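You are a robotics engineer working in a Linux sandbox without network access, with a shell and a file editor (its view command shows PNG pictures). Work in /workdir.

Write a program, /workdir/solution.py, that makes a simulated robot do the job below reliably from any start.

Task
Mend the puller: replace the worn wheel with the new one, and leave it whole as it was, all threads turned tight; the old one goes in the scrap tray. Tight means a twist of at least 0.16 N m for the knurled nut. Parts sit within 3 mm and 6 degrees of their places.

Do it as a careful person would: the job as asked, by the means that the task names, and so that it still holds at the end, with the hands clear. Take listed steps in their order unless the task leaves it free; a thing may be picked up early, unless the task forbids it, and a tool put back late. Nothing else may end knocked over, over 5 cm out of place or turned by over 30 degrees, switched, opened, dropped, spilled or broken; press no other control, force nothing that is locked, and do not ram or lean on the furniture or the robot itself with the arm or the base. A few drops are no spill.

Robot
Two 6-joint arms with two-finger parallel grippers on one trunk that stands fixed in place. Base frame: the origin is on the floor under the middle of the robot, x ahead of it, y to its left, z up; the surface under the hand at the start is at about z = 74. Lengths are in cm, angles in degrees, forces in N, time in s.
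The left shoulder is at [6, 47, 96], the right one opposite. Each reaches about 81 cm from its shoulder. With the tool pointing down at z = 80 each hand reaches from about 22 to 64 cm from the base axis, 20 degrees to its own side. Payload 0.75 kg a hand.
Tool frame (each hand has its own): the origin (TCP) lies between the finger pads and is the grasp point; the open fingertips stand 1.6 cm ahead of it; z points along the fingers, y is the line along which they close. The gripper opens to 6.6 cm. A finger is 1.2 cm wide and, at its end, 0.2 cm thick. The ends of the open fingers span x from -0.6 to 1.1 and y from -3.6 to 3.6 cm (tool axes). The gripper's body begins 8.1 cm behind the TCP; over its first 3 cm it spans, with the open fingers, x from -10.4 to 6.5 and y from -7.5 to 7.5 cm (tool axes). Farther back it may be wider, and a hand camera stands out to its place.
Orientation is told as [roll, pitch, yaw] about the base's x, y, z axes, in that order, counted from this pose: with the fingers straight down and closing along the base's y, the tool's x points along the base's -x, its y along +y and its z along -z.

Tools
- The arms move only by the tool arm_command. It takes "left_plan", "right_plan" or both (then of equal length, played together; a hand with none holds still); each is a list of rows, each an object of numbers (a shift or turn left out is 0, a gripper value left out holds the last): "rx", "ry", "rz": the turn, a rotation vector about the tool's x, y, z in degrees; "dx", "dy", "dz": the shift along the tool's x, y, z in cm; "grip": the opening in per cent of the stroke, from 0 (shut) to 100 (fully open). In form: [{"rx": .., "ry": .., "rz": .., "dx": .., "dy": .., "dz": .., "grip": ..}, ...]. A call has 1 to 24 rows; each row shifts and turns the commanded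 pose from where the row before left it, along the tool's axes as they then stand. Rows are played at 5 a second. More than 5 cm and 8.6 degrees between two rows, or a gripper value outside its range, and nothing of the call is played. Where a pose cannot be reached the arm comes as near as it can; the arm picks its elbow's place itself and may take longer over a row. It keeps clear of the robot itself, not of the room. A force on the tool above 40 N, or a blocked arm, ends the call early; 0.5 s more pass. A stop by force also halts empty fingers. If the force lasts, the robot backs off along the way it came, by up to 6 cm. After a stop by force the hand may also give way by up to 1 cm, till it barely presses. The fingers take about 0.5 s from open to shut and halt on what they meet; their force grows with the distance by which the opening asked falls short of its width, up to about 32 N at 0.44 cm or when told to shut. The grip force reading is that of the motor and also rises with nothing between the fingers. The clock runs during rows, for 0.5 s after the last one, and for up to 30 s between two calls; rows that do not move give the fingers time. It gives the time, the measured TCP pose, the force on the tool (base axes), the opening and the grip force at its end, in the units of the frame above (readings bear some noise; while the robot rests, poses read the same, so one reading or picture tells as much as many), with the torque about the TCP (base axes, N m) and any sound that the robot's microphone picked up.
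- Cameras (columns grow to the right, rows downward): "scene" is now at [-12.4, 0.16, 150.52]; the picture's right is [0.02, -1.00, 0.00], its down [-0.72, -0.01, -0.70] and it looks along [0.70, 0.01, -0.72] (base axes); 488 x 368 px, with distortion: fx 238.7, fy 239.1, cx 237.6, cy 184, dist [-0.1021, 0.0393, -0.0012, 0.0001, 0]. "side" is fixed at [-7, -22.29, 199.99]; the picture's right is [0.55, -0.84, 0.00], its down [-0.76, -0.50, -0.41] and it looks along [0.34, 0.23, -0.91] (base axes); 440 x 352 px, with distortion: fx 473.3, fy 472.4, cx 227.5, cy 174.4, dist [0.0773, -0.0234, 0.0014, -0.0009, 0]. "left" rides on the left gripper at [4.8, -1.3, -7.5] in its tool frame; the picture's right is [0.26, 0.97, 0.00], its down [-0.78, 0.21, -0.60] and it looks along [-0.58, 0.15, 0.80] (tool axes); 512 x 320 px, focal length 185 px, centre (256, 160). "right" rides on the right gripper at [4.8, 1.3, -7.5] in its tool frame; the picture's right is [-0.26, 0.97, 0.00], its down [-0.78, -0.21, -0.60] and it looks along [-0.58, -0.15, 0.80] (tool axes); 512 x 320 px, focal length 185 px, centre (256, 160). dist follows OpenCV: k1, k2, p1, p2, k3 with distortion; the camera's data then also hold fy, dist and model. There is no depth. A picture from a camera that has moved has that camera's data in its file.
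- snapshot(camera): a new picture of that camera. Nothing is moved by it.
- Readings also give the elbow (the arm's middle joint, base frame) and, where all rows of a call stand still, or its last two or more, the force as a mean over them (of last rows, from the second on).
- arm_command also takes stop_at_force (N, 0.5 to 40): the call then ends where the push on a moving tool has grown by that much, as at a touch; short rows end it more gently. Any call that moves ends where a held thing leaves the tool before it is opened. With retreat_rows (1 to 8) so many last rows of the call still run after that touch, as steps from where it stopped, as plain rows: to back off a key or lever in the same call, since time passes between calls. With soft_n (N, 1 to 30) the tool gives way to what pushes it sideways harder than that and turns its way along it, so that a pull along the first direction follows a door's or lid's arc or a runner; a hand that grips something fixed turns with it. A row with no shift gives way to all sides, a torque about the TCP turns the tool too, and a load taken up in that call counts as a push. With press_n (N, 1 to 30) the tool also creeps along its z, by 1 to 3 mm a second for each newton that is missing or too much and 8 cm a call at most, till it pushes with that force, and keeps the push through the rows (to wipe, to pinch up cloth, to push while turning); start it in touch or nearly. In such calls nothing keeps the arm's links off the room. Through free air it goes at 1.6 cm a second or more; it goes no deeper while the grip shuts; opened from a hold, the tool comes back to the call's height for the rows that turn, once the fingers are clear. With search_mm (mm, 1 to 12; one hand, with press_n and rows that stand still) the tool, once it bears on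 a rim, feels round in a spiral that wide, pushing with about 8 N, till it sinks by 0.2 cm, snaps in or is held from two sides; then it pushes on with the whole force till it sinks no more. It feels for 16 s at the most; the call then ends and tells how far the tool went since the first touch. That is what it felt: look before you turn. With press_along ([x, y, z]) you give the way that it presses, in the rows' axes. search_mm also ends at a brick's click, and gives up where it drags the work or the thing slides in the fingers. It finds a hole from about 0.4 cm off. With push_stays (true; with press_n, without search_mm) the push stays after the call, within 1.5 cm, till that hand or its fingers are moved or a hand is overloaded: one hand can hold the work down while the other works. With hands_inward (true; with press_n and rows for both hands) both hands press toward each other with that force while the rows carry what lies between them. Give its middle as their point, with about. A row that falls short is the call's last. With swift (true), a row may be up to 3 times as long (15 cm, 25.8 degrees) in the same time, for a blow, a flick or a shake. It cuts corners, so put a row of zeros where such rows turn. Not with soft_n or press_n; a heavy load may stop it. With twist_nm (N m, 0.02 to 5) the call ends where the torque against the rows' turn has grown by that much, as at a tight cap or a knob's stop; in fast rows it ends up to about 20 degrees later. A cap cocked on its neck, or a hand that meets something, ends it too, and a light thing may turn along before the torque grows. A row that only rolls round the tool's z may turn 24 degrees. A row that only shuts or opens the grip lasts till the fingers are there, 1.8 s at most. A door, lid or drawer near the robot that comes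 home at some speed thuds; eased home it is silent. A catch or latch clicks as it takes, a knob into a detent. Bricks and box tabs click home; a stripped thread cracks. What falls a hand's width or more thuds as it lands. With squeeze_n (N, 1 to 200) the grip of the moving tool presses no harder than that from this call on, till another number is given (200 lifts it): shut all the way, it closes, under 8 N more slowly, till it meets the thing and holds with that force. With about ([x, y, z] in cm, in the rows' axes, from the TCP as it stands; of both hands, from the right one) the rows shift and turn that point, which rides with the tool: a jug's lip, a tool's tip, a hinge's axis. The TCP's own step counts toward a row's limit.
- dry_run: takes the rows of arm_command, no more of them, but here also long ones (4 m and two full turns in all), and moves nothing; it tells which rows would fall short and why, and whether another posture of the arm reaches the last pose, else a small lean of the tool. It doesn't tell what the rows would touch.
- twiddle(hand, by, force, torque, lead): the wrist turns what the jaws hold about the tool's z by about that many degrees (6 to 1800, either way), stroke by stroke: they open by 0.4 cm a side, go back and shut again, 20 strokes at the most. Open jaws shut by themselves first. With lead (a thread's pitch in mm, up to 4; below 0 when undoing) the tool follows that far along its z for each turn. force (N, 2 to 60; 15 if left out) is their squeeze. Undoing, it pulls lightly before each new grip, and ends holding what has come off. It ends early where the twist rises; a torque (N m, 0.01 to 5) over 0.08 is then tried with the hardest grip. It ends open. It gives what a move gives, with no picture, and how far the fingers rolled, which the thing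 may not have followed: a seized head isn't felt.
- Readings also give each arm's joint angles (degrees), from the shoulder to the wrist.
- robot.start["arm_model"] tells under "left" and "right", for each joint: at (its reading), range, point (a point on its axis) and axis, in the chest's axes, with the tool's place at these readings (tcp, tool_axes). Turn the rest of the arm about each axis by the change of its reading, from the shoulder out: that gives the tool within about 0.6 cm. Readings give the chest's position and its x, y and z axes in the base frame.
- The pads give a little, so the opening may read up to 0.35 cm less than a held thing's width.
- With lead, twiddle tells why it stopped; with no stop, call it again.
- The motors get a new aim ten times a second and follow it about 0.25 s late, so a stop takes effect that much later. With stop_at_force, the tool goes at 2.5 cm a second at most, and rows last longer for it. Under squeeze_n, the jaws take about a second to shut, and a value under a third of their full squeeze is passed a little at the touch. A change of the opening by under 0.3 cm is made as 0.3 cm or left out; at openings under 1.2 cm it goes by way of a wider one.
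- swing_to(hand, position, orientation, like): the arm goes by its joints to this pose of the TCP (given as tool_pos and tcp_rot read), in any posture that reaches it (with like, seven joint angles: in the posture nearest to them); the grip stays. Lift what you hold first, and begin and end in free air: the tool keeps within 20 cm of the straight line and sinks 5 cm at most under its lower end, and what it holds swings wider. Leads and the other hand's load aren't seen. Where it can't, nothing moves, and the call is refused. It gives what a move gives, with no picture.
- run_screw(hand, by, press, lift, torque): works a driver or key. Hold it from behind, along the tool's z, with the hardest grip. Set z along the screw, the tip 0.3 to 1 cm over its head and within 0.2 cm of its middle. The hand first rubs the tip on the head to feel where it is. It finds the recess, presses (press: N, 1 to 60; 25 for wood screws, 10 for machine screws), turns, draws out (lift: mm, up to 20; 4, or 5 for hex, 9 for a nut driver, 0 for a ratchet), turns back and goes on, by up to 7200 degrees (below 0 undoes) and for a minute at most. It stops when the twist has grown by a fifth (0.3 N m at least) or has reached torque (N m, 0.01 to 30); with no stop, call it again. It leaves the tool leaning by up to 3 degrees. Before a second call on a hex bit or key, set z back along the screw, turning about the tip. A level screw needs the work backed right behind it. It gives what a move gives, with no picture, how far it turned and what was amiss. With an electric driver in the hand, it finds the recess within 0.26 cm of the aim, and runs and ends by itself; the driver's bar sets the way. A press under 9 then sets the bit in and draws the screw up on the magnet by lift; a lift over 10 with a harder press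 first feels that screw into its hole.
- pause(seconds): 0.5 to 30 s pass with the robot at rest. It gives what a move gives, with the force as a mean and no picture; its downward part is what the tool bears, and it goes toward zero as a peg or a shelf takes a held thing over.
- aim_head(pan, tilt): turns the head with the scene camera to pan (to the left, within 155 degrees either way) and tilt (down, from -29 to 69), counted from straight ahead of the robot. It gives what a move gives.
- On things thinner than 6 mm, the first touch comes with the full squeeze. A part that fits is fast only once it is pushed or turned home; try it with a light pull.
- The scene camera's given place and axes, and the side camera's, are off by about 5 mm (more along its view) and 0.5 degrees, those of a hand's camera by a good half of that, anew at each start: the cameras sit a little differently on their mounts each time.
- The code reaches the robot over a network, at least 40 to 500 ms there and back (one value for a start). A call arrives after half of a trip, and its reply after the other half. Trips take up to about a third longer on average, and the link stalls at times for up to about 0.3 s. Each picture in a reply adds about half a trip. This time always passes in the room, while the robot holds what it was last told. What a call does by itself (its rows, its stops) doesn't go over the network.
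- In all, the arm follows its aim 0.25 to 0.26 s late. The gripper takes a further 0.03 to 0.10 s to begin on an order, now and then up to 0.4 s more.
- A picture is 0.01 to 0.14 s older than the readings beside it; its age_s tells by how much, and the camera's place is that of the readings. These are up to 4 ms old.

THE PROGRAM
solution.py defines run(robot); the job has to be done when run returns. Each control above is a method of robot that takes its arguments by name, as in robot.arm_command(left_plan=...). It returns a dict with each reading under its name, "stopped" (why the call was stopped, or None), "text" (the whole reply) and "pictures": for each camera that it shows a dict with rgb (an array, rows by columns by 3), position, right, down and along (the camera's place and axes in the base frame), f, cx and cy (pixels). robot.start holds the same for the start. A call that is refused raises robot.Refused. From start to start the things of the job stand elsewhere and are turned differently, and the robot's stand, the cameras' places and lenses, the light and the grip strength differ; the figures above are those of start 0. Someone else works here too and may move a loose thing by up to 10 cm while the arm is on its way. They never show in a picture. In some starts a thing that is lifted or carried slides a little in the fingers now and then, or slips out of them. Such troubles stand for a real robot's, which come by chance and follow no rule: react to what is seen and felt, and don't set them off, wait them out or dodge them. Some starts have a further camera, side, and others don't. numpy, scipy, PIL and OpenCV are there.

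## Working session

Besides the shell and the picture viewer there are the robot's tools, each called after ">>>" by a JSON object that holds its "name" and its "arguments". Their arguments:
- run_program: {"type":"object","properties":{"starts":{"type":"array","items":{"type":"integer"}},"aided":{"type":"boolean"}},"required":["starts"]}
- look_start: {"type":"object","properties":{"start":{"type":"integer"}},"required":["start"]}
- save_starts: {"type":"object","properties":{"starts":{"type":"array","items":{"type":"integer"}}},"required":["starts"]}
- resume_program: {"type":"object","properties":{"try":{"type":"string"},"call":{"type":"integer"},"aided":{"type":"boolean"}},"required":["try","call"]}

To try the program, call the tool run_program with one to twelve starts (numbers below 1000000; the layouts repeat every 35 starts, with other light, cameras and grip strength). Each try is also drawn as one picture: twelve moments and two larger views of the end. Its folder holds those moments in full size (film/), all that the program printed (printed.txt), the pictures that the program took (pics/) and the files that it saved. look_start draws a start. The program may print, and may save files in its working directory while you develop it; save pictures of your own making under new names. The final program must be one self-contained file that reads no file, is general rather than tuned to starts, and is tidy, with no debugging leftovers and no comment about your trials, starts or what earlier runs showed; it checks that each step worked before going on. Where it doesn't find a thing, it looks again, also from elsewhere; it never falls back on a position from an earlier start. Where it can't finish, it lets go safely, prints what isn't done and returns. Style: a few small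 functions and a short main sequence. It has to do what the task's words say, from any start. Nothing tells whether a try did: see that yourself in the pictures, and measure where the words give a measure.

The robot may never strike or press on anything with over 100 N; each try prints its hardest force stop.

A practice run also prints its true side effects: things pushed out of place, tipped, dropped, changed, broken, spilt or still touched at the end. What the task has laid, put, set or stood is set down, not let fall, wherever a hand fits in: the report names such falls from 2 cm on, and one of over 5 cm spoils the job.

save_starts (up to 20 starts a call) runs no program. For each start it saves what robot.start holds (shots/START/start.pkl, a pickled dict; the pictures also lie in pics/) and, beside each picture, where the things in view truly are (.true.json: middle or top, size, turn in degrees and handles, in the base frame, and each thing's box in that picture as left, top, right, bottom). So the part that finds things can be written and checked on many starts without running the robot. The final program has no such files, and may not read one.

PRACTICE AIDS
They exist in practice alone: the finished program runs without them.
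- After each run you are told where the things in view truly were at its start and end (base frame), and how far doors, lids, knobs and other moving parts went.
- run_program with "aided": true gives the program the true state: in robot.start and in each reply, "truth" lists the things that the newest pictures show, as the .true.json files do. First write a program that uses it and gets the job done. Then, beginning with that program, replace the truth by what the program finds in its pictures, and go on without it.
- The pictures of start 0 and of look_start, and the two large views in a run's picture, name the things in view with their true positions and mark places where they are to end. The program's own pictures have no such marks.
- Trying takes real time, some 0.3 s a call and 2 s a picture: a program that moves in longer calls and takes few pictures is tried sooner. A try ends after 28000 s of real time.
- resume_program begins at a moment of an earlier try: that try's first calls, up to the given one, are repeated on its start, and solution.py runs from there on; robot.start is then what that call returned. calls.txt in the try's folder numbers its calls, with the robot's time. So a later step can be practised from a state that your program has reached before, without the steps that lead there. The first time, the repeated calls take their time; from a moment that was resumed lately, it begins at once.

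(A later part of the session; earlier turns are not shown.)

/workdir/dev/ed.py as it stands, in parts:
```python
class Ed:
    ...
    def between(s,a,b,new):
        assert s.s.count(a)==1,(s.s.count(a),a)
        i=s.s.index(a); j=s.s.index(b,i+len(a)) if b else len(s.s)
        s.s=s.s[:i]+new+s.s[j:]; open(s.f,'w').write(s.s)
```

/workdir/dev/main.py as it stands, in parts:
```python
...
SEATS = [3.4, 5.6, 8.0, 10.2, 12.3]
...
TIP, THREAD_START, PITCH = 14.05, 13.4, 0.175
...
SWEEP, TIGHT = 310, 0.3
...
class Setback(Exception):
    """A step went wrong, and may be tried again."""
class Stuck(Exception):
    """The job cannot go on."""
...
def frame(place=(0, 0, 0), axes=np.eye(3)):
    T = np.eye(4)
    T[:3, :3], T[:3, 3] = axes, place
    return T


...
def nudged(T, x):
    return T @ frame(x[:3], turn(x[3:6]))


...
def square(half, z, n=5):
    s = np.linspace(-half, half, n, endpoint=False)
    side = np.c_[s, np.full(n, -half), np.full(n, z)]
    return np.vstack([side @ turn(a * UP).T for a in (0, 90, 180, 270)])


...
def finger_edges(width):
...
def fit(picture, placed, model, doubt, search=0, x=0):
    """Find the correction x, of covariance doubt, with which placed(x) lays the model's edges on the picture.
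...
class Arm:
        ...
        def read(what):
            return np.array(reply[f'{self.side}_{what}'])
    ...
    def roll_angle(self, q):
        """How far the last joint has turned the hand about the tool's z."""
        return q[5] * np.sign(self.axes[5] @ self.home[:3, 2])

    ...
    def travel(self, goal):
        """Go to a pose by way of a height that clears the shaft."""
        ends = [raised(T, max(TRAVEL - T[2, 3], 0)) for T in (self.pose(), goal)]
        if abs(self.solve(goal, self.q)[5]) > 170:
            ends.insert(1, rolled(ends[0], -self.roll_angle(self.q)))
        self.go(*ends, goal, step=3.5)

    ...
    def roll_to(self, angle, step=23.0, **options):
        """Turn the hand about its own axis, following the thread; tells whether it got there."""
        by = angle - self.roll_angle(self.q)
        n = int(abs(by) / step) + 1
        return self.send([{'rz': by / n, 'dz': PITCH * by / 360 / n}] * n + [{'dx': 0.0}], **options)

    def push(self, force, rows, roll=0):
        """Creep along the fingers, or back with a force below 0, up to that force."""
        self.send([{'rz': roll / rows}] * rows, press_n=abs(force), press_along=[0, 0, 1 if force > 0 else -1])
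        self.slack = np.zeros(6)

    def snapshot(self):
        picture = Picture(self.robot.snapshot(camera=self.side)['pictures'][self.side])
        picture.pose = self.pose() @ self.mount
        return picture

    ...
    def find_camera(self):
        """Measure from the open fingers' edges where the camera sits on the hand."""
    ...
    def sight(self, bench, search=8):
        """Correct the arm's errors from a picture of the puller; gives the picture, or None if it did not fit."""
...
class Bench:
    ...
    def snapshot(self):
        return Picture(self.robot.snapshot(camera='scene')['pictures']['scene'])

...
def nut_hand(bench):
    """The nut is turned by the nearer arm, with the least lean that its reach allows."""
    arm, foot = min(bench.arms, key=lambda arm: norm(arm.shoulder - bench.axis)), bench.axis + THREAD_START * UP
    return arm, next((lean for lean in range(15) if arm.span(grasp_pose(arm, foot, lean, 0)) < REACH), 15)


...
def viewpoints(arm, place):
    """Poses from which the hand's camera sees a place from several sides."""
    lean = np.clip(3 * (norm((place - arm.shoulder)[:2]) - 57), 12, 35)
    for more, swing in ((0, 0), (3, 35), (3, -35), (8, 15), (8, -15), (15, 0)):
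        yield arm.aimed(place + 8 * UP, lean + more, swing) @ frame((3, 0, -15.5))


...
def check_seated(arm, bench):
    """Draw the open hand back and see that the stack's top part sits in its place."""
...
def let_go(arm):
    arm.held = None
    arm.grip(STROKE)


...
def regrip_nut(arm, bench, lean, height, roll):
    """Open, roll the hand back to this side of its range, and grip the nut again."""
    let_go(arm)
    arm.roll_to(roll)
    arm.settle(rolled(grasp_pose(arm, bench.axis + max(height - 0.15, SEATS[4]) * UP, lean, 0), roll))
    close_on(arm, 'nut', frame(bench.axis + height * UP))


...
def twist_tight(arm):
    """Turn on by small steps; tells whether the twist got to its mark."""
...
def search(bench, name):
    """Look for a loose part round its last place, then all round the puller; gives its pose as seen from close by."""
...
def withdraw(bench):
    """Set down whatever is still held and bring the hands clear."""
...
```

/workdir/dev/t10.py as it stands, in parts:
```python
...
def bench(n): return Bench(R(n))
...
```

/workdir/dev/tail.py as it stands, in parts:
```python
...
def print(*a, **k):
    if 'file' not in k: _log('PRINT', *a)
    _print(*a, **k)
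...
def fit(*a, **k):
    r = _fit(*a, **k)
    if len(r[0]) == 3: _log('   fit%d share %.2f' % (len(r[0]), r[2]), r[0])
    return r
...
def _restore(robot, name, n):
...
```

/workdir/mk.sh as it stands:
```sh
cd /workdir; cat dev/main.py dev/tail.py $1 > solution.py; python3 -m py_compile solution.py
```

```bash
cd /workdir; python3 - <<'E'
import sys; sys.path.insert(0,'/workdir/dev')
from ed import Ed
e=Ed()
e("[(0.256 * s, 0.9667, 0), (-0.7759, 0.2054 * s, -0.5966), (-0.5767, 0.1528 * s, 0.8026)]))",
  "[(0.2598 * s, 0.9657, 0.0029 * s), (-0.7746, 0.2101 * s, -0.5966), (-0.5767, 0.1528 * s, 0.8026)]))")
e('''        """Measure from the open fingers' edges where the camera sits on the hand."""
        def placed(x):
            return inv(self.mount) @ frame(x)
        x, _, share = fit(self.snapshot(), placed, lambda eye: finger_edges(self.width), 0.4 ** 2 * np.eye(3), 18)
        if share > 0.8:
            self.mount = inv(placed(x))
        return share > 0.8
''','''        """Measure from the open fingers' edges how the camera sits on the hand; tells whether that worked."""
        def placed(x):
            return inv(nudged(self.mount, x))
        doubt = np.diag(np.square([0.3, 0.3, 0.4, 0.25, 0.25, 0.25]))
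        x, _, share = fit(self.snapshot(), placed, lambda eye: finger_edges(self.width), doubt, 18)
        if share > 0.8:
            self.mount = nudged(self.mount, x)
        return share > 0.8
''')
e('''    for pose in viewpoints(arm, bench.axis):
        arm.travel(pose)
        camera_found = camera_found or arm.find_camera()
        views += bool(camera_found and arm.sight(bench, 14 if views else 33))
''','''    for tries, pose in enumerate(viewpoints(arm, bench.axis)):
        arm.travel(pose)
        camera_found = camera_found or arm.find_camera()
        views += bool((camera_found or tries > 2) and arm.sight(bench, 14 if views else 33))
''')
E
cat dev/ed.py; sed -i "s/if len(r\[0\]) == 3: _log/if len(r[0]) == 6 and a[3][2, 2] > 0.1 and a[3][5, 5] < 0.1: _log/" dev/tail.py; grep -n "find_camera" -A10 dev/main.py | head -40; sh mk.sh; cp dev/main.py dev/main_v42.py; cat sm2.py
```

```text
class Ed:
    def __init__(s,f='/workdir/dev/main.py'): s.f=f; s.s=open(f).read()
    def __call__(s,a,b):
        assert s.s.count(a)==1,(s.s.count(a),a)
        s.s=s.s.replace(a,b); open(s.f,'w').write(s.s)
    def between(s,a,b,new):
        assert s.s.count(a)==1,(s.s.count(a),a)
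        i=s.s.index(a); j=s.s.index(b,i+len(a)) if b else len(s.s)
        s.s=s.s[:i]+new+s.s[j:]; open(s.f,'w').write(s.s)
590:    def find_camera(self):
591-        """Measure from the open fingers' edges how the camera sits on the hand; tells whether that worked."""
592-        def placed(x):
593-            return inv(nudged(self.mount, x))
594-        doubt = np.diag(np.square([0.3, 0.3, 0.4, 0.25, 0.25, 0.25]))
595-        x, _, share = fit(self.snapshot(), placed, lambda eye: finger_edges(self.width), doubt, 18)
596-        if share > 0.8:
597-            self.mount = nudged(self.mount, x)
598-        return share > 0.8
599-
600-    def sight(self, bench, search=8):
--
805:        camera_found = camera_found or arm.find_camera()
806-        views += bool((camera_found or tries > 2) and arm.sight(bench, 14 if views else 33))
807-        if views == 3:
808-            break
809-    if not views:
810-        raise Stuck(f'the {arm.side} hand does not see the puller')
811-    arm.calibrated = True
812-
813-
814-def stand_off(pose):
815-    """The hand drawn back along its fingers till it clears the shaft."""
"""short summary: setbacks, drops (true pose after), final"""
import sys,glob,re,numpy as np
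for d in sorted(glob.glob('/workdir/runs/%s_*'%sys.argv[1]),key=lambda s:int(s.split('start')[-1])):
    L=open(d+'/log.txt').read().split('\n'); out=[]; step=''
    F=[np.linalg.norm(np.array(re.findall(r'F \[(.*?)\]',l)[0].split(),float)) for l in L if ' move ' in l]
    tw=[re.findall(r'\[(.*?)\]',l)[0].split(',')[2].strip() for l in L if 'roll 3 ' in l]
    for i,l in enumerate(L):
        if '== ' in l and 'recover' not in l and 'search' not in l: step=l.split('== ')[1].split()[0]
        if 'PRINT' in l and 'is mended' not in l: out.append('%s %s: %s'%(l.split()[0],step,l.split('PRINT ')[1].replace('Setback: ','')[:60]))
        if '!!' in l and 'torque grew' not in l and 'left the tool' not in l: out.append(l.split()[0]+' !!'+l.split('!!')[1][:110])
        if 'TRUE' in l:
            for t in l.split('TRUE')[1].split(';'):
                if int(float(t.split('tilt')[1].split()[0]))>12: out.append(l.split()[0]+' TILT'+t)
        if 'Error' in l or l.startswith('<run'): out.append(l[:150])
    print('##',d.split('/')[-1],'t',L[-2].split()[1],'F%.0f'%max(F+[0]),'tw',tw[-1:], ' | '.join(out[:9]))
```

>>> {"name": "run_program", "arguments": {"starts": [62,65,66,67,68,69], "aided": true}}

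```text
start 62: the program ran to its end; ended at 615 s after 297 calls; force stops 0; side effects: none; picture: runs/043_start62/film.png
truly, at the start (base frame, cm): wheel middle [43.8, 5.1, 75.1], turned 149.0 degrees; wheel middle [48.5, -9.5, 83.1], turned -90.0 degrees; toothed pulley middle [48.5, -9.5, 85.2], turned -90.0 degrees; knurled nut middle [48.5, -9.5, 87.3], turned -90.0 degrees; worn wheel middle [48.5, -9.5, 78.5], turned -90.0 degrees; scrap tray top [49.5, -24.7, 74.4], turned -90.0 degrees; binding thread cone middle [38.5, -39.2, 82.4], turned -40.0 degrees; binding thread cone middle [51.0, -39.2, 82.4], turned 10.0 degrees; scrap tray middle [49.5, -24.7, 75.5], turned -90.0 degrees; binding thread cone middle [63.5, -39.2, 82.4], turned -90.0 degrees; square post middle [60.0, -49.7, 86.6], turned -90.0 degrees
truly, at the end (base frame, cm): wheel middle [48.5, -9.5, 78.5], turned 121.0 degrees; spacer sleeve middle [48.5, -9.5, 80.8], turned -82.0 degrees; wheel middle [48.5, -9.5, 83.1], turned -143.0 degrees; toothed pulley middle [48.5, -9.5, 85.2], turned -100.0 degrees; knurled nut middle [48.5, -9.5, 87.4], turned 39.0 degrees; worn wheel middle [49.6, -24.2, 75.5], turned -118.0 degrees; scrap tray top [49.5, -24.7, 74.4], turned -90.0 degrees; binding thread cone middle [38.5, -39.2, 82.4], turned -40.0 degrees; binding thread cone middle [51.0, -39.2, 82.4], turned 10.0 degrees; scrap tray middle [49.5, -24.7, 75.5], turned -90.0 degrees; square post middle [60.0, -49.7, 86.6], turned -90.0 degrees; binding thread cone middle [63.5, -39.2, 82.4], turned -90.0 degrees
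Setback: the nut slipped out of the fingers.
The puller is mended and the worn wheel lies in the scrap tray.

start 65: the program ran to its end; ended at 568 s after 309 calls; force stops 0; side effects: none; picture: runs/043_start65/film.png
truly, at the start (base frame, cm): wheel middle [33.8, 9.7, 75.1], turned -141.0 degrees; wheel middle [38.5, -4.5, 83.1], turned -90.0 degrees; toothed pulley middle [38.5, -4.5, 85.2], turned -90.0 degrees; knurled nut middle [38.5, -4.5, 87.3], turned -90.0 degrees; worn wheel middle [38.5, -4.5, 78.5], turned -90.0 degrees; scrap tray top [39.5, -19.7, 74.4], turned -90.0 degrees; binding thread cone middle [41.0, -34.2, 82.4], turned 10.0 degrees; binding thread cone middle [28.5, -34.2, 82.4], turned -40.0 degrees; scrap tray middle [39.5, -19.7, 75.5], turned -90.0 degrees; binding thread cone middle [53.5, -34.2, 82.4], turned -90.0 degrees; square post middle [50.0, -44.7, 86.6], turned -90.0 degrees; square post middle [56.0, -44.7, 86.6], turned -90.0 degrees; puller leaflet middle [66.5, -4.4, 87.3], turned -92.0 degrees; post holder middle [53.0, -44.7, 75.6], turned 0.0 degrees
truly, at the end (base frame, cm): wheel middle [38.5, -4.5, 78.5], turned -167.0 degrees; spacer sleeve middle [38.5, -4.5, 80.8], turned -91.0 degrees; wheel middle [38.5, -4.5, 83.1], turned -38.0 degrees; toothed pulley middle [38.5, -4.5, 85.2], turned -94.0 degrees; knurled nut middle [38.5, -4.5, 87.4], turned 141.0 degrees; worn wheel middle [40.1, -19.7, 75.5], turned -102.0 degrees; scrap tray top [39.6, -19.7, 74.4], turned -90.0 degrees; binding thread cone middle [28.5, -34.2, 82.4], turned -40.0 degrees; binding thread cone middle [41.0, -34.2, 82.4], turned 10.0 degrees; square post middle [50.0, -44.7, 86.6], turned -90.0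 degrees; binding thread cone middle [53.5, -34.2, 82.4], turned -90.0 degrees; square post middle [56.0, -44.7, 86.6], turned -90.0 degrees; scrap tray middle [39.6, -19.7, 75.5], turned -90.0 degrees
truly, parts that move: door lever turns from 0 (shut) to 40 (open) degrees: -0 at the start, -0 to -0 on the way, -0 at the end
The puller is mended and the worn wheel lies in the scrap tray.

start 66: the program ran to its end; ended at 510 s after 309 calls; force stops 0; side effects: none; picture: runs/043_start66/film.png
truly, at the start (base frame, cm): wheel middle [43.7, 7.5, 75.1], turned 110.0 degrees; wheel middle [38.5, -4.5, 83.1], turned -90.0 degrees; toothed pulley middle [38.5, -4.5, 85.2], turned -90.0 degrees; knurled nut middle [38.5, -4.5, 87.3], turned -90.0 degrees; worn wheel middle [38.5, -4.5, 78.5], turned -90.0 degrees; scrap tray top [39.5, -19.7, 74.4], turned -90.0 degrees; binding thread cone middle [28.5, -34.2, 82.4], turned -40.0 degrees; binding thread cone middle [41.0, -34.2, 82.4], turned 10.0 degrees; scrap tray middle [39.5, -19.7, 75.5], turned -90.0 degrees; puller leaflet middle [60.7, -4.1, 87.3], turned -90.0 degrees; binding thread cone middle [53.5, -34.2, 82.4], turned -90.0 degrees
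truly, at the end (base frame, cm): wheel middle [38.5, -4.5, 78.5], turned 39.0 degrees; spacer sleeve middle [38.5, -4.5, 80.8], turned -70.0 degrees; wheel middle [38.5, -4.5, 83.1], turned -91.0 degrees; toothed pulley middle [38.5, -4.5, 85.2], turned -80.0 degrees; knurled nut middle [38.5, -4.5, 87.4], turned 169.0 degrees; worn wheel middle [39.9, -19.3, 75.5], turned -102.0 degrees; scrap tray top [39.6, -19.6, 74.4], turned -90.0 degrees; binding thread cone middle [28.5, -34.2, 82.4], turned -40.0 degrees; binding thread cone middle [41.0, -34.2, 82.4], turned 10.0 degrees; square post middle [50.0, -44.7, 86.6], turned -90.0 degrees; binding thread cone middle [53.5, -34.2, 82.4], turned -90.0 degrees; square post middle [56.0, -44.7, 86.6], turned -90.0 degrees; scrap tray middle [39.6, -19.6, 75.5], turned -90.0 degrees; post holder middle [53.0, -44.7, 75.6], turned 0.0 degrees; door lever middle [71.4, 36.1, 102.1], turned to -0.0 degrees (shut 0.0, open 40.0)
truly, parts that move: door lever turns from 0 (shut) to 40 (open) degrees: -0 at the start, -0 to -0 on the way, -0 at the end
The puller is mended and the worn wheel lies in the scrap tray.

start 67: the program ran to its end; ended at 502 s after 307 calls; force stops 0; side effects: none; picture: runs/043_start67/film.png
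truly, at the start (base frame, cm): wheel middle [38.5, 16.9, 75.1], turned -169.0 degrees; wheel middle [43.5, 0.5, 83.1], turned -90.0 degrees; toothed pulley middle [43.5, 0.5, 85.2], turned -90.0 degrees; knurled nut middle [43.5, 0.5, 87.3], turned -90.0 degrees; worn wheel middle [43.5, 0.5, 78.5], turned -90.0 degrees; scrap tray top [44.5, -14.7, 74.4], turned -90.0 degrees; binding thread cone middle [33.5, -29.2, 82.4], turned -40.0 degrees; binding thread cone middle [46.0, -29.2, 82.4], turned 10.0 degrees; scrap tray middle [44.5, -14.7, 75.5], turned -90.0 degrees; puller leaflet middle [70.9, -1.1, 87.3], turned -87.0 degrees; binding thread cone middle [58.5, -29.2, 82.4], turned -90.0 degrees
truly, at the end (base frame, cm): wheel middle [43.5, 0.6, 78.5], turned -149.0 degrees; spacer sleeve middle [43.5, 0.5, 80.8], turned -42.0 degrees; wheel middle [43.5, 0.5, 83.1], turned -92.0 degrees; toothed pulley middle [43.5, 0.5, 85.2], turned -90.0 degrees; knurled nut middle [43.5, 0.5, 87.9], turned -82.0 degrees; worn wheel middle [44.8, -14.5, 75.5], turned -110.0 degrees; scrap tray top [44.6, -14.6, 74.4], turned -90.0 degrees; binding thread cone middle [33.5, -29.2, 82.4], turned -40.0 degrees; binding thread cone middle [46.0, -29.2, 82.4], turned 10.0 degrees; square post middle [55.0, -39.7, 86.6], turned -90.0 degrees; square post middle [61.0, -39.7, 86.6], turned -90.0 degrees; binding thread cone middle [58.5, -29.2, 82.4], turned -90.0 degrees; thread guide bar middle [32.0, -58.2, 75.8], turned -90.0 degrees; bar rest middle [32.0, -58.2, 74.7], turned -90.0 degrees; scrap tray middle [44.6, -14.6, 75.5], turned -90.0 degrees
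truly, parts that move: door lever turns from 0 (shut) to 40 (open) degrees: -0 at the start, -0 to -0 on the way, -0 at the end
The puller is mended and the worn wheel lies in the scrap tray.

start 68: the program ran to its end; ended at 540 s after 321 calls; force stops 0; side effects: none; picture: runs/043_start68/film.png
truly, at the start (base frame, cm): wheel middle [32.0, 11.7, 75.1], turned 151.0 degrees; wheel middle [43.5, 5.5, 83.1], turned -90.0 degrees; toothed pulley middle [43.5, 5.5, 85.2], turned -90.0 degrees; knurled nut middle [43.5, 5.5, 87.3], turned -90.0 degrees; worn wheel middle [43.5, 5.5, 78.5], turned -90.0 degrees; scrap tray top [44.5, -9.7, 74.4], turned -90.0 degrees; binding thread cone middle [33.5, -24.2, 82.4], turned -40.0 degrees; binding thread cone middle [46.0, -24.2, 82.4], turned 10.0 degrees; scrap tray middle [44.5, -9.7, 75.5], turned -90.0 degrees; binding thread cone middle [58.5, -24.2, 82.4], turned -90.0 degrees; square post middle [55.0, -34.7, 86.6], turned -90.0 degrees; square post middle [61.0, -34.7, 86.6], turned -90.0 degrees; puller leaflet middle [66.6, 6.4, 87.3], turned -88.0 degrees
truly, at the end (base frame, cm): wheel middle [43.5, 5.5, 78.5], turned 154.0 degrees; spacer sleeve middle [43.5, 5.5, 80.8], turned -81.0 degrees; wheel middle [43.5, 5.6, 83.1], turned -104.0 degrees; toothed pulley middle [43.5, 5.5, 85.3], turned -104.0 degrees; knurled nut middle [43.5, 5.5, 87.4], turned 126.0 degrees; worn wheel middle [44.6, -9.8, 75.5], turned -146.0 degrees; scrap tray top [44.6, -9.6, 74.4], turned -90.0 degrees; binding thread cone middle [33.5, -24.2, 82.4], turned -40.0 degrees; binding thread cone middle [46.0, -24.2, 82.4], turned 10.0 degrees; square post middle [55.0, -34.7, 86.6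], turned -90.0 degrees; thread guide bar middle [32.0, -53.2, 75.8], turned -90.0 degrees; bar rest middle [32.0, -53.2, 74.7], turned -90.0 degrees; square post middle [61.0, -34.7, 86.6], turned -90.0 degrees; binding thread cone middle [58.5, -24.2, 82.4], turned -90.0 degrees; thread stand foot middle [45.0, -53.2, 79.7], turned -90.0 degrees
Setback: the sleeve is not where it was.
The puller is mended and the worn wheel lies in the scrap tray.

start 69: the program ran to its end; ended at 633 s after 332 calls; force stops 0; side effects: none; picture: runs/043_start69/film.png
truly, at the start (base frame, cm): wheel middle [34.6, 18.1, 75.1], turned -81.0 degrees; spacer sleeve middle [43.5, 5.5, 80.8], turned -90.0 degrees; wheel middle [43.5, 5.5, 83.1], turned -90.0 degrees; toothed pulley middle [43.5, 5.5, 85.2], turned -90.0 degrees; knurled nut middle [43.5, 5.5, 87.3], turned -90.0 degrees; worn wheel middle [43.5, 5.5, 78.5], turned -90.0 degrees; scrap tray top [44.5, -9.7, 74.4], turned -90.0 degrees; binding thread cone middle [33.5, -24.2, 82.4], turned -40.0 degrees; binding thread cone middle [46.0, -24.2, 82.4], turned 10.0 degrees; scrap tray middle [44.5, -9.7, 75.5], turned -90.0 degrees; binding thread cone middle [58.5, -24.2, 82.4], turned -90.0 degrees; square post middle [55.0, -34.7, 86.6], turned -90.0 degrees; puller leaflet middle [64.8, 5.7, 87.3], turned -84.0 degrees; square post middle [61.0, -34.7, 86.6], turned -90.0 degrees; post holder middle [58.0, -34.7, 75.6], turned 0.0 degrees
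truly, at the end (base frame, cm): wheel middle [43.5, 5.5, 78.5], turned -53.0 degrees; spacer sleeve middle [43.5, 5.5, 80.8], turned -72.0 degrees; wheel middle [43.5, 5.5, 83.1], turned -105.0 degrees; toothed pulley middle [43.5, 5.5, 85.2], turned -75.0 degrees; knurled nut middle [43.5, 5.5, 87.4], turned 143.0 degrees; worn wheel middle [45.0, -9.7, 75.5], turned -124.0 degrees; scrap tray top [44.5, -9.7, 74.4], turned -90.0 degrees; binding thread cone middle [33.5, -24.2, 82.4], turned -40.0 degrees; binding thread cone middle [46.0, -24.2, 82.4], turned 10.0 degrees; square post middle [55.0, -34.7, 86.6], turned -90.0 degrees; square post middle [61.0, -34.7, 86.6], turned -90.0 degrees; thread guide bar middle [32.0, -53.2, 75.8], turned -90.0 degrees; bar rest middle [32.0, -53.2, 74.7], turned -90.0 degrees; binding thread cone middle [58.5, -24.2, 82.4], turned -90.0 degrees; thread stand foot middle [45.0, -53.2, 79.7], turned -90.0 degrees
Setback: the sleeve slipped out of the fingers.
The puller is mended and the worn wheel lies in the scrap tray.
```

```bash
cd /workdir; python3 sm2.py 043; awk '/== start_nut/{f=1} f' runs/043_start67/log.txt | cut -c1-190
```

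```text
## 043_start62 t 615 F17 tw ['0.35'] 62 lay_down: the nut slipped out of the fingers.
## 043_start65 t 568 F14 tw ['0.31'] 
## 043_start66 t 510 F15 tw ['0.35'] 
## 043_start67 t 502 F20 tw ['0.27'] 
## 043_start68 t 540 F19 tw ['0.35'] 175 pick_up: the sleeve is not where it was.
## 043_start69 t 633 F15 tw ['0.31'] 186 put_on: the sleeve slipped out of the fingers.
253  405 == start_nut left  [42.96  0.45 88.67]
254  408    l move [-2.12  2.7  19.62] miss [0.09 0.42 0.52] 0.9 F [-6.4  8.5 -1.8] w 3.63
255  408    TRUE knurled nut [-2.3  3.2 17.8] tilt 1 yaw 164.0
255  408    held est [-2.12  3.19 17.8 ] load [0.34 0.   2.32]
255  408    fit_part nut -> ([40.83  3.61 91.81],0.84)
255  408    fit_part nut -> ([40.79  3.65 91.91],0.82)
255  408    fit9 share 0.94 [ 0.    0.05  0.01 -0.01 -0.1  -0.    0.02 -0.01  0.02]
256  410    l move [ 0.17 -0.15 18.87] miss [-0.03 -0.06 -0.11] 2.4 F [-8.5 10.2 -3.8] w 3.63
257  410    TRUE knurled nut [-0.1 -0.1 16.5] tilt 2 yaw 163.0
257  410    held est [ 0.02 -0.14 16.43] load [ 0.4  -0.03  2.3 ]
257  410    fit_part nut -> ([43.03  0.25 90.45],0.84)
257  410    fit_part nut -> ([43.    0.27 90.5 ],0.82)
257  410    fit9 share 0.59 [ 0.01 -1.01 -0.01  0.05  0.51 -0.    0.05 -0.06 -0.03]
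258  412    l move [ 0.18 -0.16 17.66] miss [-0.03 -0.01 -0.37] 1.7 F [-8.4 10.9 -2.9] w 3.63
259  413    l move [ 0.18 -0.16 16.81] miss [-0.09 -0.11  0.42] 1.4 F [-2.7  3.4  0. ] w 3.63
260  414    l move [ 0.18 -0.16 16.81] miss [-0.   -0.19 -0.02] 1.0 F [ 2.3 -3.8  1.3] w 3.63
261  416    l move [ 0.18 -0.16 15.81] miss [ 0.    0.01 -0.13] 0.9 F [ 3.2 -4.4 -1.1] w 3.63
262  418    push 6 rose -0.02 at [ 0.21 -0.16 15.65] F [-3.5  4.5  5.5]
263  421    roll 141 [0.43, 0.16, 0.08] [-5.0, 6.0, 9.4] j6 -139.4 z 89.6
264  425    push -7 rose 0.43 at [-0.22  0.12 15.77] F [ 5.  -6.6 -7.2]
265  427    push 4 rose -0.02 at [-0.19  0.11 15.75] F [ 0.  -1.6  3.7]
265  427 == tighten left  5
266  428    grip 100 6.6 0.1
267  432    roll -310 [-0.14, -0.05, -0.02] [-4.6, 5.0, -1.1] j6 154.5 z 90.31
268  433    l move [-0.05  0.07 14.77] miss [ 0.04  0.12 -0.43] 0.6 F [ 10.3 -12.5  -1.6] w 6.60
269  434    l move [-0.05  0.07 14.77] miss [ 0.07  0.12 -0.26] 0.2 F [ 5.1 -6.5 -2. ] w 6.60
270  435    grip 0 3.65 32.9
271  437    push 6 rose -0.03 at [ 0.07  0.09 14.66] F [-5.   7.   6.4]
272  442    !! ['stopped in row 22 (left hand): the torque grew by the amount asked; the commanded pose is now the measured one']
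272  442    roll 311 [0.46, 0.02, -0.1] [0.6, 1.7, 0.3] j6 -112.3 z 88.19
273  443    roll 3 [-0.11, -0.06, 0.03] [-4.9, 6.3, -0.1] j6 -113.5 z 88.19
274  444    roll 3 [-0.03, 0.2, 0.08] [2.9, -4.5, 1.4] j6 -116.6 z 88.19
275  445    roll 3 [-0.05, 0.15, 0.06] [3.8, -4.1, 1.6] j6 -119.6 z 88.18
276  446    roll 3 [-0.04, 0.16, 0.08] [4.2, -5.2, 4.7] j6 -122.7 z 88.17
277  447    roll 3 [-0.12, 0.24, 0.05] [3.4, -3.8, 3.2] j6 -125.6 z 88.17
278  448    roll 3 [-0.1, 0.14, 0.07] [4.0, -4.3, 3.2] j6 -128.6 z 88.16
279  449    roll 3 [-0.24, 0.07, 0.11] [1.6, -2.4, 2.4] j6 -131.2 z 88.16
280  450    roll 3 [-0.36, 0.01, 0.09] [-4.9, 7.3, -0.1] j6 -134.4 z 88.16
281  451    roll 3 [-0.12, 0.14, 0.07] [2.6, -2.7, 2.2] j6 -137.8 z 88.15
282  452    roll 3 [-0.11, 0.16, 0.12] [2.4, -2.9, 2.1] j6 -140.6 z 88.12
283  453    roll 3 [-0.32, 0.07, 0.09] [-4.6, 5.6, 0.8] j6 -143.3 z 88.11
284  454    roll 3 [-0.31, 0.03, 0.07] [-4.5, 6.0, 0.4] j6 -146.7 z 88.1
285  456    grip 100 6.57 0.1
286  459    roll -303 [0.09, 0.13, -0.02] [2.6, -3.7, 0.0] j6 155.2 z 88.29
287  460    l move [-0.05  0.07 14.77] miss [ 0.    0.   -0.07] 0.1 F [-1.9  2.9 -2. ] w 6.57
288  462    grip 0 3.69 33.2
289  470    roll 311 [-0.15, -0.03, 0.08] [-0.8, 1.0, -0.5] j6 -154.0 z 89.01
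290  471    grip 100 6.6 0.1
291  475    roll -309 [-0.09, -0.11, -0.02] [-4.9, 6.2, -1.5] j6 154.5 z 89.61
292  476    l move [-0.05  0.07 14.77] miss [-0.06  0.27 -0.93] 0.6 F [ 2.7 -3.3  2.2] w 6.60
293  477    l move [-0.05  0.07 14.77] miss [0.09 0.05 0.38] 0.1 F [-6.8  7.6 -1.3] w 6.60
294  478    l move [-0.05  0.07 14.77] miss [-0.1  -0.02 -0.48] 0.1 F [-1.9  1.7 -0.1] w 6.60
295  480    grip 0 3.65 33.1
296  486    !! ['stopped in row 16 (left hand): the torque grew by the amount asked; the commanded pose is now the measured one']
296  486    roll 311 [0.33, 0.12, -0.17] [3.1, -2.7, 0.9] j6 -36.6 z 88.19
297  487    roll 3 [-0.02, 0.08, 0.06] [-0.5, 2.2, 0.8] j6 -37.6 z 88.18
298  488    roll 3 [0.28, 0.75, 0.09] [3.6, -4.4, 1.5] j6 -40.0 z 88.18
299  489    roll 3 [0.12, 0.68, 0.18] [2.1, -3.0, 1.3] j6 -42.7 z 88.18
300  490    roll 3 [0.03, 0.92, 0.27] [-2.3, 2.3, -0.1] j6 -44.9 z 88.18
301  491    grip 100 6.55 0.1
302  492    roll -47 [-0.01, -0.02, -0.01] [-3.0, 3.5, -0.5] j6 -0.2 z 88.29
303  494    l move [-1.47  2.13 17.26] miss [-0.18  0.1  -0.75] 0.7 F [  8.4 -10.1  -0.2] w 6.55
304  494    TRUE wheel [0.  0.1 3.4] tilt 0 yaw -149.0; knurled nut [ 0.   0.  12.9] tilt 0 yaw -82.0
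304  494    fit9 share 0.65 [-0.11  0.42  0.22  0.31 -0.64  0.9   0.03 -0.09 -0.24]
304  494    fit_part nut -> ([43.    0.39 86.32],0.79)
304  494    height_on_shaft nut -> 12.32
304  494 PRINT The puller is mended and the worn wheel lies in the scrap tray.
305  496    grip 100 6.55 0.1
306  498    l move [-1.68  2.3  18.78] miss [-0.02 -0.05  0.14] 0.3 F [-0.6  0.  -3.2] w 6.55
307  502    l move [-15.01  32.61  36.  ] miss [-0.51  0.18  0.43] 1.4 F [ 2.3 -2.3  1.9] w 6.55
```

```bash
cd /workdir; cat > tn.py <<'E'
import sys,glob,re,numpy as np
rows=[]
for d in sorted(glob.glob('/workdir/runs/0[2-9]*_*')):
    if len(sys.argv)>1 and not any(a in d for a in sys.argv[1:]): continue
    try: L=open(d+'/log.txt').read().split('\n')
    except Exception: continue
    k=[i for i,l in enumerate(L) if '== start_nut' in l]
    if not k or not any('== tighten' in l for l in L[k[-1]:]): continue
    total=0; held=True; j=None; strokes=[]; cur=[]; z=None; lean=''
    for l in L[k[-1]:]:
        if '== tighten' in l: lean=l.split('tighten')[1].split()
        if 'grip 100' in l:
            if held and cur: strokes.append(cur)
            held=False; cur=[]
        if 'grip 0' in l: held=True
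        m=re.search(r'roll (-?\d+) \[(.*?)\].*j6 (\S+)',l)
        if m:
            a=-float(m.group(3)); T=[float(x) for x in m.group(2).split(',')]
            if held and j is not None: total+=abs(a-j); cur.append((int(m.group(1)),round(a-j),T[2],round(np.hypot(*T[:2]),2)))
            j=a
        m=re.search(r'knurled nut \[(.*?)\]',l)
        if m: z=m.group(1).split()[2]
    false=sum(len(s)>1 for s in strokes[:-1])
    print(d.split('/')[-1],''.join(lean),'total',round(total),'z',z,'false',false,' '.join('%d:%.2f/%.1f'%x[1:] for x in strokes[-1]))
E
python3 tn.py
```

```text
021_start1 left0 total 2023 z 12.3 false 0 154:-0.33/0.1 0:0.06/0.3 2:0.28/0.3 3:0.37/0.3
021_start2 left0 total 2026 z 12.4 false 0 158:-0.28/0.3 0:0.03/0.1 1:0.35/0.2
022_start3 right0 total 1998 z 12.3 false 0 -301:-0.32/0.1 0:0.15/0.1 -2:0.29/0.2 -2:0.53/0.2
022_start4 right0 total 1998 z 12.4 false 0 -144:-0.27/0.2 0:0.12/0.3 -2:0.32/0.1
022_start6 left0 total 2017 z 12.3 false 0 161:-0.25/0.1 0:0.19/0.3 1:0.51/0.2
025_start10 left0 total 1971 z 12.3 false 0 114:-0.30/0.2 0:0.18/0.5 1:0.28/0.2 2:0.40/0.1
025_start20 left0 total 1991 z 12.4 false 0 129:-0.27/0.2 0:0.15/0.1 3:0.16/0.1 2:0.27/0.2 3:0.38/0.2
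025_start24 left0 total 2018 z 12.3 false 0 164:-0.30/0.2 0:0.06/0.2 2:0.33/0.1
025_start26 left0 total 1986 z 12.4 false 0 133:-0.14/0.2 0:0.31/0.3Traceback (most recent call last):
  File "/workdir/tn.py", line 24, in <module>
    print(d.split('/')[-1],''.join(lean),'total',round(total),'z',z,'false',false,' '.join('%d:%.2f/%.1f'%x[1:] for x in strokes[-1]))
                                                                                                                         ~~~~~~~^^^^
IndexError: list index out of range
```

```bash
cd /workdir; sed -i "s/^    false=sum/    if not strokes: continue\n    false=sum/" tn.py; python3 tn.py | cut -c1-170
```

```text
021_start1 left0 total 2023 z 12.3 false 0 154:-0.33/0.1 0:0.06/0.3 2:0.28/0.3 3:0.37/0.3
021_start2 left0 total 2026 z 12.4 false 0 158:-0.28/0.3 0:0.03/0.1 1:0.35/0.2
022_start3 right0 total 1998 z 12.3 false 0 -301:-0.32/0.1 0:0.15/0.1 -2:0.29/0.2 -2:0.53/0.2
022_start4 right0 total 1998 z 12.4 false 0 -144:-0.27/0.2 0:0.12/0.3 -2:0.32/0.1
022_start6 left0 total 2017 z 12.3 false 0 161:-0.25/0.1 0:0.19/0.3 1:0.51/0.2
025_start10 left0 total 1971 z 12.3 false 0 114:-0.30/0.2 0:0.18/0.5 1:0.28/0.2 2:0.40/0.1
025_start20 left0 total 1991 z 12.4 false 0 129:-0.27/0.2 0:0.15/0.1 3:0.16/0.1 2:0.27/0.2 3:0.38/0.2
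025_start24 left0 total 2018 z 12.3 false 0 164:-0.30/0.2 0:0.06/0.2 2:0.33/0.1
025_start26 left0 total 1986 z 12.4 false 0 133:-0.14/0.2 0:0.31/0.3
025_start5 left0 total 2015 z 12.4 false 0 159:-0.24/0.1 0:0.15/0.1 2:0.31/0.2
025_start7 left0 total 2024 z 12.4 false 0 156:-0.21/0.1 0:0.15/0.1 3:0.18/0.2 2:0.22/0.1 3:0.25/0.1 3:0.31/0.1
026_start27 right0 total 2041 z 12.4 false 0 -180:-0.29/0.1 0:0.04/0.1 -1:0.30/0.0 -3:0.35/0.0
026_start32 left7 total 1961 z 12.4 false 0 103:-0.27/0.3 0:0.13/0.7 2:0.27/0.2 3:0.30/0.4
026_start7 left0 total 2050 z 12.4 false 0 193:-0.30/0.2 0:0.11/0.3 1:0.34/0.1
026_start8 left0 total 1968 z 12.4 false 0 112:-0.33/0.2 0:0.03/0.2 2:0.31/0.1
026_start9 left0 total 2055 z 12.4 false 0 185:-0.24/0.2 0:0.16/0.2 2:0.24/0.1 4:0.17/0.1 2:0.26/0.1 3:0.29/0.1 3:0.34/0.0
028_start10 left0 total 1957 z 12.3 false 0 99:-0.27/0.3 0:0.04/0.2 2:0.25/0.4 2:0.40/0.1
028_start11 left0 total 1987 z 12.4 false 0 130:-0.27/0.1 0:0.09/0.3 2:0.32/0.2
028_start12 left0 total 2013 z 12.4 false 0 158:-0.28/0.3 0:0.13/0.3 2:0.31/0.2
028_start13 left0 total 1979 z 12.3 false 0 124:-0.30/0.1 0:0.04/0.0 1:0.35/0.1
028_start14 left0 total 1961 z 12.4 false 0 107:-0.33/0.1 0:0.15/0.2 2:0.31/0.1
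028_start15 left0 total 1991 z 12.4 false 0 136:-0.32/0.1 0:0.12/0.1 2:0.34/0.2
028_start16 left0 total 2054 z 12.4 false 0 187:-0.27/0.2 0:0.12/0.2 2:0.26/0.1 3:0.27/0.1 4:0.21/0.1 2:0.32/0.1
028_start17 left0 total 1984 z 12.3 false 0 126:-0.32/0.2 0:0.07/0.3 1:0.30/0.2 2:0.55/0.2
028_start18 right0 total 2037 z 12.4 false 0 -168:-0.26/0.1 0:0.23/0.2 -3:0.12/0.1 -2:0.25/0.2 -3:0.25/0.2 -3:0.26/0.2 -3:0.33/0.1
028_start19 left0 total 1966 z 12.3 false 0 110:-0.31/0.3 0:0.14/0.0 2:0.37/0.3
029_start0 left0 total 2046 z 12.4 false 0 186:-0.33/0.1 0:0.11/0.3 2:0.34/0.1
029_start10 left0 total 1976 z 12.3 false 0 116:-0.32/0.2 0:0.06/0.0 2:0.29/0.4 2:0.44/0.2
029_start21 left0 total 1994 z 12.4 false 0 138:-0.35/0.2 0:0.05/0.3 1:0.34/0.2
029_start22 right0 total 2086 z 12.4 false 0 -229:-0.30/0.1 0:0.12/0.1 -2:0.35/0.2
029_start23 right0 total 1985 z 12.3 false 0 -129:-0.33/0.3 0:0.05/0.3 -2:0.34/0.1
029_start25 left0 total 2032 z 12.4 false 0 177:-0.29/0.2 0:0.04/0.3 2:0.32/0.0
029_start28 left0 total 2066 z 12.4 false 0 207:-0.33/0.2 0:0.14/0.1 2:0.36/0.2
029_start29 left0 total 1994 z 12.4 false 0 140:-0.29/0.2 0:0.08/0.3 1:0.34/0.2
029_start30 right0 total 1985 z 12.4 false 0 -130:-0.28/0.2 0:0.08/0.0 -2:0.31/0.2
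029_start31 right0 total 2123 z 12.4 false 0 -269:-0.28/0.2 0:0.09/0.3 -1:0.30/0.3
029_start34 left0 total 2033 z 12.4 false 0 176:-0.32/0.2 0:0.04/0.1 2:0.35/0.2
030_start33 left0 total 1986 z 12.3 false 0 134:-0.17/0.1 0:0.31/0.3
030_start36 left0 total 2020 z 12.4 false 0 163:-0.28/0.1 0:0.11/0.3 2:0.32/0.3
030_start37 left0 total 2032 z 12.4 false 0 160:-0.22/0.2 0:0.25/0.1 2:0.25/0.1 3:0.28/0.1 3:0.21/0.2 3:0.19/0.2 3:0.29/0.1 2:0.33/0.1
030_start38 left0 total 2018 z 12.3 false 0 159:-0.18/0.0 0:0.29/0.3 2:0.51/0.2
030_start39 right0 total 2021 z 12.3 false 0 -167:-0.21/0.1 0:0.14/0.2 -1:0.44/0.2
030_start40 left0 total 2020 z 12.4 false 0 165:-0.29/0.3 0:0.11/0.2 2:0.33/0.0
030_start41 left0 total 2018 z 12.4 false 0 161:-0.30/0.1 0:0.15/0.3 2:0.31/0.2
030_start42 left0 total 2029 z 12.4 false 0 162:-0.23/0.2 0:0.18/0.2 4:0.04/0.1 2:0.20/0.2 3:0.25/0.2 3:0.34/0.3
030_start43 left0 total 2009 z 12.4 false 0 152:-0.31/0.1 0:0.05/0.2 1:0.33/0.2
030_start44 left0 total 2056 z 12.4 false 0 186:-0.25/0.3 0:0.13/0.2 3:0.16/0.1 2:0.18/0.1 3:0.25/0.2 3:0.29/0.2 3:0.33/0.3
030_start45 left0 total 1960 z 12.4 false 0 103:-0.29/0.1 0:0.14/0.2 2:0.38/0.5
030_start46 left0 total 1974 z 12.4 false 0 104:-0.20/0.3 0:0.17/0.5 2:0.28/0.0 3:0.30/0.2 4:0.23/0.2 4:0.20/0.3 2:0.30/0.2
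032_start47 left0 total 2018 z 12.4 false 0 164:-0.32/0.1 0:0.04/0.4 1:0.34/0.1
032_start49 left0 total 2129 z 12.4 false 0 274:-0.27/0.2 0:0.11/0.4 2:0.34/0.2
032_start54 left0 total 1962 z 12.4 false 0 105:-0.31/0.1 0:0.14/0.2 2:0.32/0.3
032_start55 left0 total 2012 z 12.3 false 0 151:-0.31/0.1 0:0.08/0.1 2:0.29/0.2 3:0.27/0.2 2:0.49/0.2
035_start54 left0 total 2038 z 12.4 false 0 182:-0.32/0.2 0:0.12/0.3 2:0.31/0.1
042_start57 left0 total 2010 z 12.4 false 0 152:-0.28/0.1 0:0.08/0.2 2:0.29/0.0 3:0.36/0.2
042_start58 left0 total 2125 z 12.4 false 0 265:-0.25/0.5 0:0.18/0.4 2:0.28/0.0 3:0.30/0.1
042_start59 right0 total 2117 z 12.4 false 0 -261:-0.33/0.4 0:0.17/0.2 -1:0.30/0.1
042_start60 left0 total 2025 z 12.4 false 0 169:-0.33/0.1 0:0.08/0.3 1:0.37/0.2
042_start61 left0 total 2086 z 12.4 false 0 229:-0.27/0.0 0:0.12/0.2 2:0.31/0.3
042_start63 left0 total 2048 z 12.3 false 0 194:-0.31/0.1 0:0.01/0.5 1:0.37/0.3
042_start64 left0 total 2004 z 12.4 false 0 150:-0.33/0.3 0:0.13/0.1 1:0.33/0.2
043_start62 right0 total 2026 z 12.4 false 0 -170:-0.28/0.2 0:0.15/0.3 -2:0.35/0.3
043_start65 right0 total 1996 z 12.4 false 0 -134:-0.26/0.3 0:0.12/0.3 -2:0.28/0.1 -3:0.29/0.1 -3:0.31/0.1
043_start66 right0 total 2015 z 12.4 false 0 -161:-0.31/0.2 0:0.14/0.3 -2:0.35/0.1
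043_start67 left5 total 810 z 12.9 false 1 191:-0.17/0.3 1:0.06/0.1 2:0.09/0.8 3:0.18/0.7 2:0.27/0.9
043_start68 left0 total 2001 z 12.4 false 0 140:-0.21/0.2 0:0.11/0.2 2:0.25/0.1 3:0.26/0.1 3:0.35/0.1
043_start69 left0 total 2035 z 12.4 false 0 176:-0.32/0.2 0:0.05/0.1 1:0.29/0.2 3:0.31/0.2
```

```bash
cd /workdir; python3 - <<'E'
import sys; sys.path.insert(0,'/workdir/dev')
from ed import Ed
e=Ed()
e("""        raise Setback('the nut did not catch the thread')
    bench.stack.append('nut')
""","""        raise Setback('the nut did not catch the thread')
    bench.stack.append('nut')
    bench.nut_height = THREAD_START - PITCH / 2
""")
e.between("def tighten(arm, bench, lean):","# ---------------------------------------------------------------- the steps",
'''def tighten(arm, bench, lean):
    """Turn the nut down in strokes, till it withstands the twist in two grips running.

    A grip that binds can feign that twist, so it takes four while the count of turns says that the nut is not down.
    """
    withstood = 0
    for stroke in range(18):
        regrip_nut(arm, bench, lean, SEATS[4] + 0.25, -SWEEP / 2)
        if stroke == 0:
            arm.push(6, 6)
        if withstood and twist_tight(arm):
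            withstood += 1
        else:
            withstood = int(not arm.roll_to(SWEEP / 2, step=13.7, twist_nm=0.2) and twist_tight(arm))
        bench.nut_height = max(bench.nut_height - PITCH * (arm.roll_angle(arm.q) + SWEEP / 2) / 360, SEATS[4])
        if withstood >= (2 if bench.nut_height < SEATS[4] + 0.2 else 4):
            let_go(arm)
            arm.roll_to(0)
            bench.nut_height = SEATS[4]
            return check_seated(arm, bench)
    let_go(arm)
    raise Stuck('the nut does not get tight')


''')
E
cat dev/x1.py | head -30; cat mk.sh; sed -n 262,268p runs/043_start67/calls.txt
```

```text
def _run(robot):
    bench = _restore(robot, '034_start54', 244)
    for name in ('new wheel', 'sleeve', 'wheel', 'pulley', 'nut'):
        persist(install, name, bench)
    withdraw(bench)
cd /workdir; cat dev/main.py dev/tail.py $1 > solution.py; python3 -m py_compile solution.py
262 418.5 s arm_command
263 420.8 s arm_command
264 424.6 s arm_command
265 426.8 s arm_command
266 428.0 s arm_command
267 431.6 s arm_command
268 433.1 s arm_command
```

```bash
cd /workdir; cat > dev/x1.py <<'E'

def _run(robot):
    bench = _restore(robot, '043_start67', 265)
    bench.nut_height = THREAD_START - PITCH / 2
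    tighten(*nut_hand(bench)[:1], bench, nut_hand(bench)[1])
    withdraw(bench)
E
sh mk.sh dev/x1.py
```

```text
(no output)
```

>>> {"name": "resume_program", "arguments": {"try": "043_start67", "call": 265, "aided": true}}

```text
start 67: the program ran to its end; ended at 551 s after 55 calls; force stops 0; side effects: none; picture: runs/044_start67/film.png
truly, at the start (base frame, cm): wheel middle [38.5, 16.9, 75.1], turned -169.0 degrees; wheel middle [43.5, 0.5, 83.1], turned -90.0 degrees; toothed pulley middle [43.5, 0.5, 85.2], turned -90.0 degrees; knurled nut middle [43.5, 0.5, 87.3], turned -90.0 degrees; worn wheel middle [43.5, 0.5, 78.5], turned -90.0 degrees; scrap tray top [44.5, -14.7, 74.4], turned -90.0 degrees; binding thread cone middle [33.5, -29.2, 82.4], turned -40.0 degrees; binding thread cone middle [46.0, -29.2, 82.4], turned 10.0 degrees; scrap tray middle [44.5, -14.7, 75.5], turned -90.0 degrees; puller leaflet middle [70.9, -1.1, 87.3], turned -87.0 degrees; binding thread cone middle [58.5, -29.2, 82.4], turned -90.0 degrees
truly, at the end (base frame, cm): wheel middle [43.5, 0.5, 78.5], turned -147.0 degrees; spacer sleeve middle [43.5, 0.5, 80.8], turned -39.0 degrees; wheel middle [43.5, 0.5, 83.1], turned -86.0 degrees; toothed pulley middle [43.5, 0.5, 85.2], turned -83.0 degrees; knurled nut middle [43.5, 0.5, 87.4], turned 164.0 degrees; worn wheel middle [44.8, -14.5, 75.5], turned -110.0 degrees; scrap tray top [44.6, -14.6, 74.4], turned -90.0 degrees; binding thread cone middle [33.5, -29.2, 82.4], turned -40.0 degrees; binding thread cone middle [46.0, -29.2, 82.4], turned 10.0 degrees; square post middle [55.0, -39.7, 86.6], turned -90.0 degrees; square post middle [61.0, -39.7, 86.6], turned -90.0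 degrees; binding thread cone middle [58.5, -29.2, 82.4], turned -90.0 degrees; thread guide bar middle [32.0, -58.2, 75.8], turned -90.0 degrees; bar rest middle [32.0, -58.2, 74.7], turned -90.0 degrees; scrap tray middle [44.6, -14.6, 75.5], turned -90.0 degrees
truly, parts that move: door lever turns from 0 (shut) to 40 (open) degrees: -0 at the start, -0 to -0 on the way, -0 at the end
```

```bash
cd /workdir; cut -c1-170 runs/044_start67/log.txt | grep -v "grip 100\|roll -3"
```

```text
265    0 == tighten left  5
268  433    l move [-0.05  0.07 14.77] miss [ 0.03  0.1  -0.43] 0.4 F [ 10.4 -12.9   0.3] w 6.60
269  434    l move [-0.05  0.07 14.77] miss [0.17 0.03 0.26] 0.3 F [ 5.1 -6.1 -0.7] w 6.60
270  435    grip 0 3.67 33.1
271  437    push 6 rose -0.03 at [ 0.11  0.02 14.99] F [ 0.3  1.9 10.9]
272  444    roll 311 [-0.13, -0.04, 0.04] [-6.3, 10.1, 2.2] j6 -154.8 z 88.74
275  450    l move [-0.05  0.07 14.77] miss [-0.09 -0.   -0.21] 0.2 F [ 0.3 -0.4 -2.7] w 6.60
276  451    grip 0 3.67 32.8
277  458    roll 311 [0.2, 0.12, 0.03] [7.7, -8.8, 2.8] j6 -154.6 z 89.06
280  464    l move [-0.05  0.07 14.77] miss [ 0.05  0.03 -0.32] 0.3 F [ 1.3 -1.7  1.4] w 6.60
281  466    l move [-0.05  0.07 14.77] miss [0.06 0.03 0.09] 0.3 F [-7.8 10.6 -0.7] w 6.60
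282  467    grip 0 3.67 32.5
283  474    roll 311 [-0.27, -0.02, 0.03] [-6.1, 6.7, -0.2] j6 -154.6 z 88.81
286  480    l move [-0.05  0.07 14.77] miss [-0.09  0.12 -0.28] 0.5 F [ 7.2 -9.4 -1.2] w 6.60
287  481    l move [-0.05  0.07 14.77] miss [ 0.05 -0.1   0.61] 0.5 F [-5.2  6.2 -1.6] w 6.60
288  482    l move [-0.05  0.07 14.77] miss [-0.05 -0.07  0.04] 0.2 F [-0.2  0.3 -1. ] w 6.60
289  483    grip 0 3.68 32.8
290  490    roll 311 [0.1, 0.04, 0.06] [2.6, -2.9, 4.5] j6 -154.6 z 88.8
293  496    l move [-0.05  0.07 14.77] miss [-0.    0.06  0.2 ] 0.1 F [ 2.9 -3.5 -2.1] w 6.60
294  498    grip 0 3.68 32.9
295  504    roll 311 [-0.02, 0.07, 0.05] [2.9, -3.1, -3.4] j6 -154.2 z 89.59
298  510    l move [-0.05  0.07 14.77] miss [-0.11  0.05 -0.4 ] 0.5 F [-3.3  3.8  1.6] w 6.60
299  512    l move [-0.05  0.07 14.77] miss [ 0.04  0.08 -0.21] 0.4 F [-0.2  0.8 -2.2] w 6.60
300  513    grip 0 3.67 32.8
301  520    roll 311 [0.21, 0.09, 0.06] [-0.7, 0.2, -0.6] j6 -154.8 z 89.12
304  526    l move [-0.05  0.07 14.77] miss [-0.05 -0.09 -0.09] 0.4 F [ 4.9 -6.7  0.1] w 6.60
305  527    grip 0 3.67 33.0
306  530    !! ['stopped in row 10 (left hand): the torque grew by the amount asked; the commanded pose is now the measured one']
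306  530    roll 312 [0.37, -0.17, -0.31] [-3.3, 3.9, 0.3] j6 47.3 z 88.93
307  532    roll 3 [0.15, -0.16, 0.11] [-7.4, 7.3, -0.8] j6 47.3 z 88.93
308  533    roll 3 [0.5, 0.14, 0.32] [2.5, -4.0, 4.4] j6 45.6 z 88.92
310  536    roll -111 [0.11, 0.08, -0.01] [5.0, -6.2, 0.7] j6 154.9 z 88.94
311  537    l move [-0.05  0.07 14.77] miss [ 0.02  0.12 -0.09] 0.3 F [-1.2  2.5 -2.3] w 6.58
312  538    grip 0 3.64 32.6
313  539    roll 3 [0.02, 0.17, 0.33] [3.4, -5.0, 0.5] j6 155.8 z 88.96
315  543    roll 153 [0.05, 0.02, 0.01] [0.6, -1.8, -1.1] j6 0.1 z 89.13
316  544    l move [-1.69  2.48 17.66] miss [-0.02 -0.03 -0.84] 0.5 F [  7.5 -10.5   0.8] w 6.60
317  544    TRUE wheel [0.  0.  3.4] tilt 0 yaw -147.0; wheel [0. 0. 8.] tilt 0 yaw -86.0; toothed pulley [ 0.    0.   10.15] tilt 0 yaw -83.0; knurled nut [ 0.   0.  12.
317  544    fit9 share 0.91 [-0.03  0.08  0.05  0.23  0.03 -0.34  0.16 -0.08 -0.02]
317  544    fit_part nut -> ([43.    0.4  86.33],0.95)
317  544    height_on_shaft nut -> 12.33
319  547    l move [-1.73  2.53 19.72] miss [-0.08  0.03  0.01] 0.3 F [ 1.1 -1.3 -2.7] w 6.60
320  551    l move [-15.01  32.61  36.  ] miss [-0.38  0.4   0.46] 1.6 F [1.7 0.1 0.3] w 6.60
```

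```bash
cd /workdir; sh mk.sh; cp dev/main.py dev/main_v44.py
```

```text
(no output)
```

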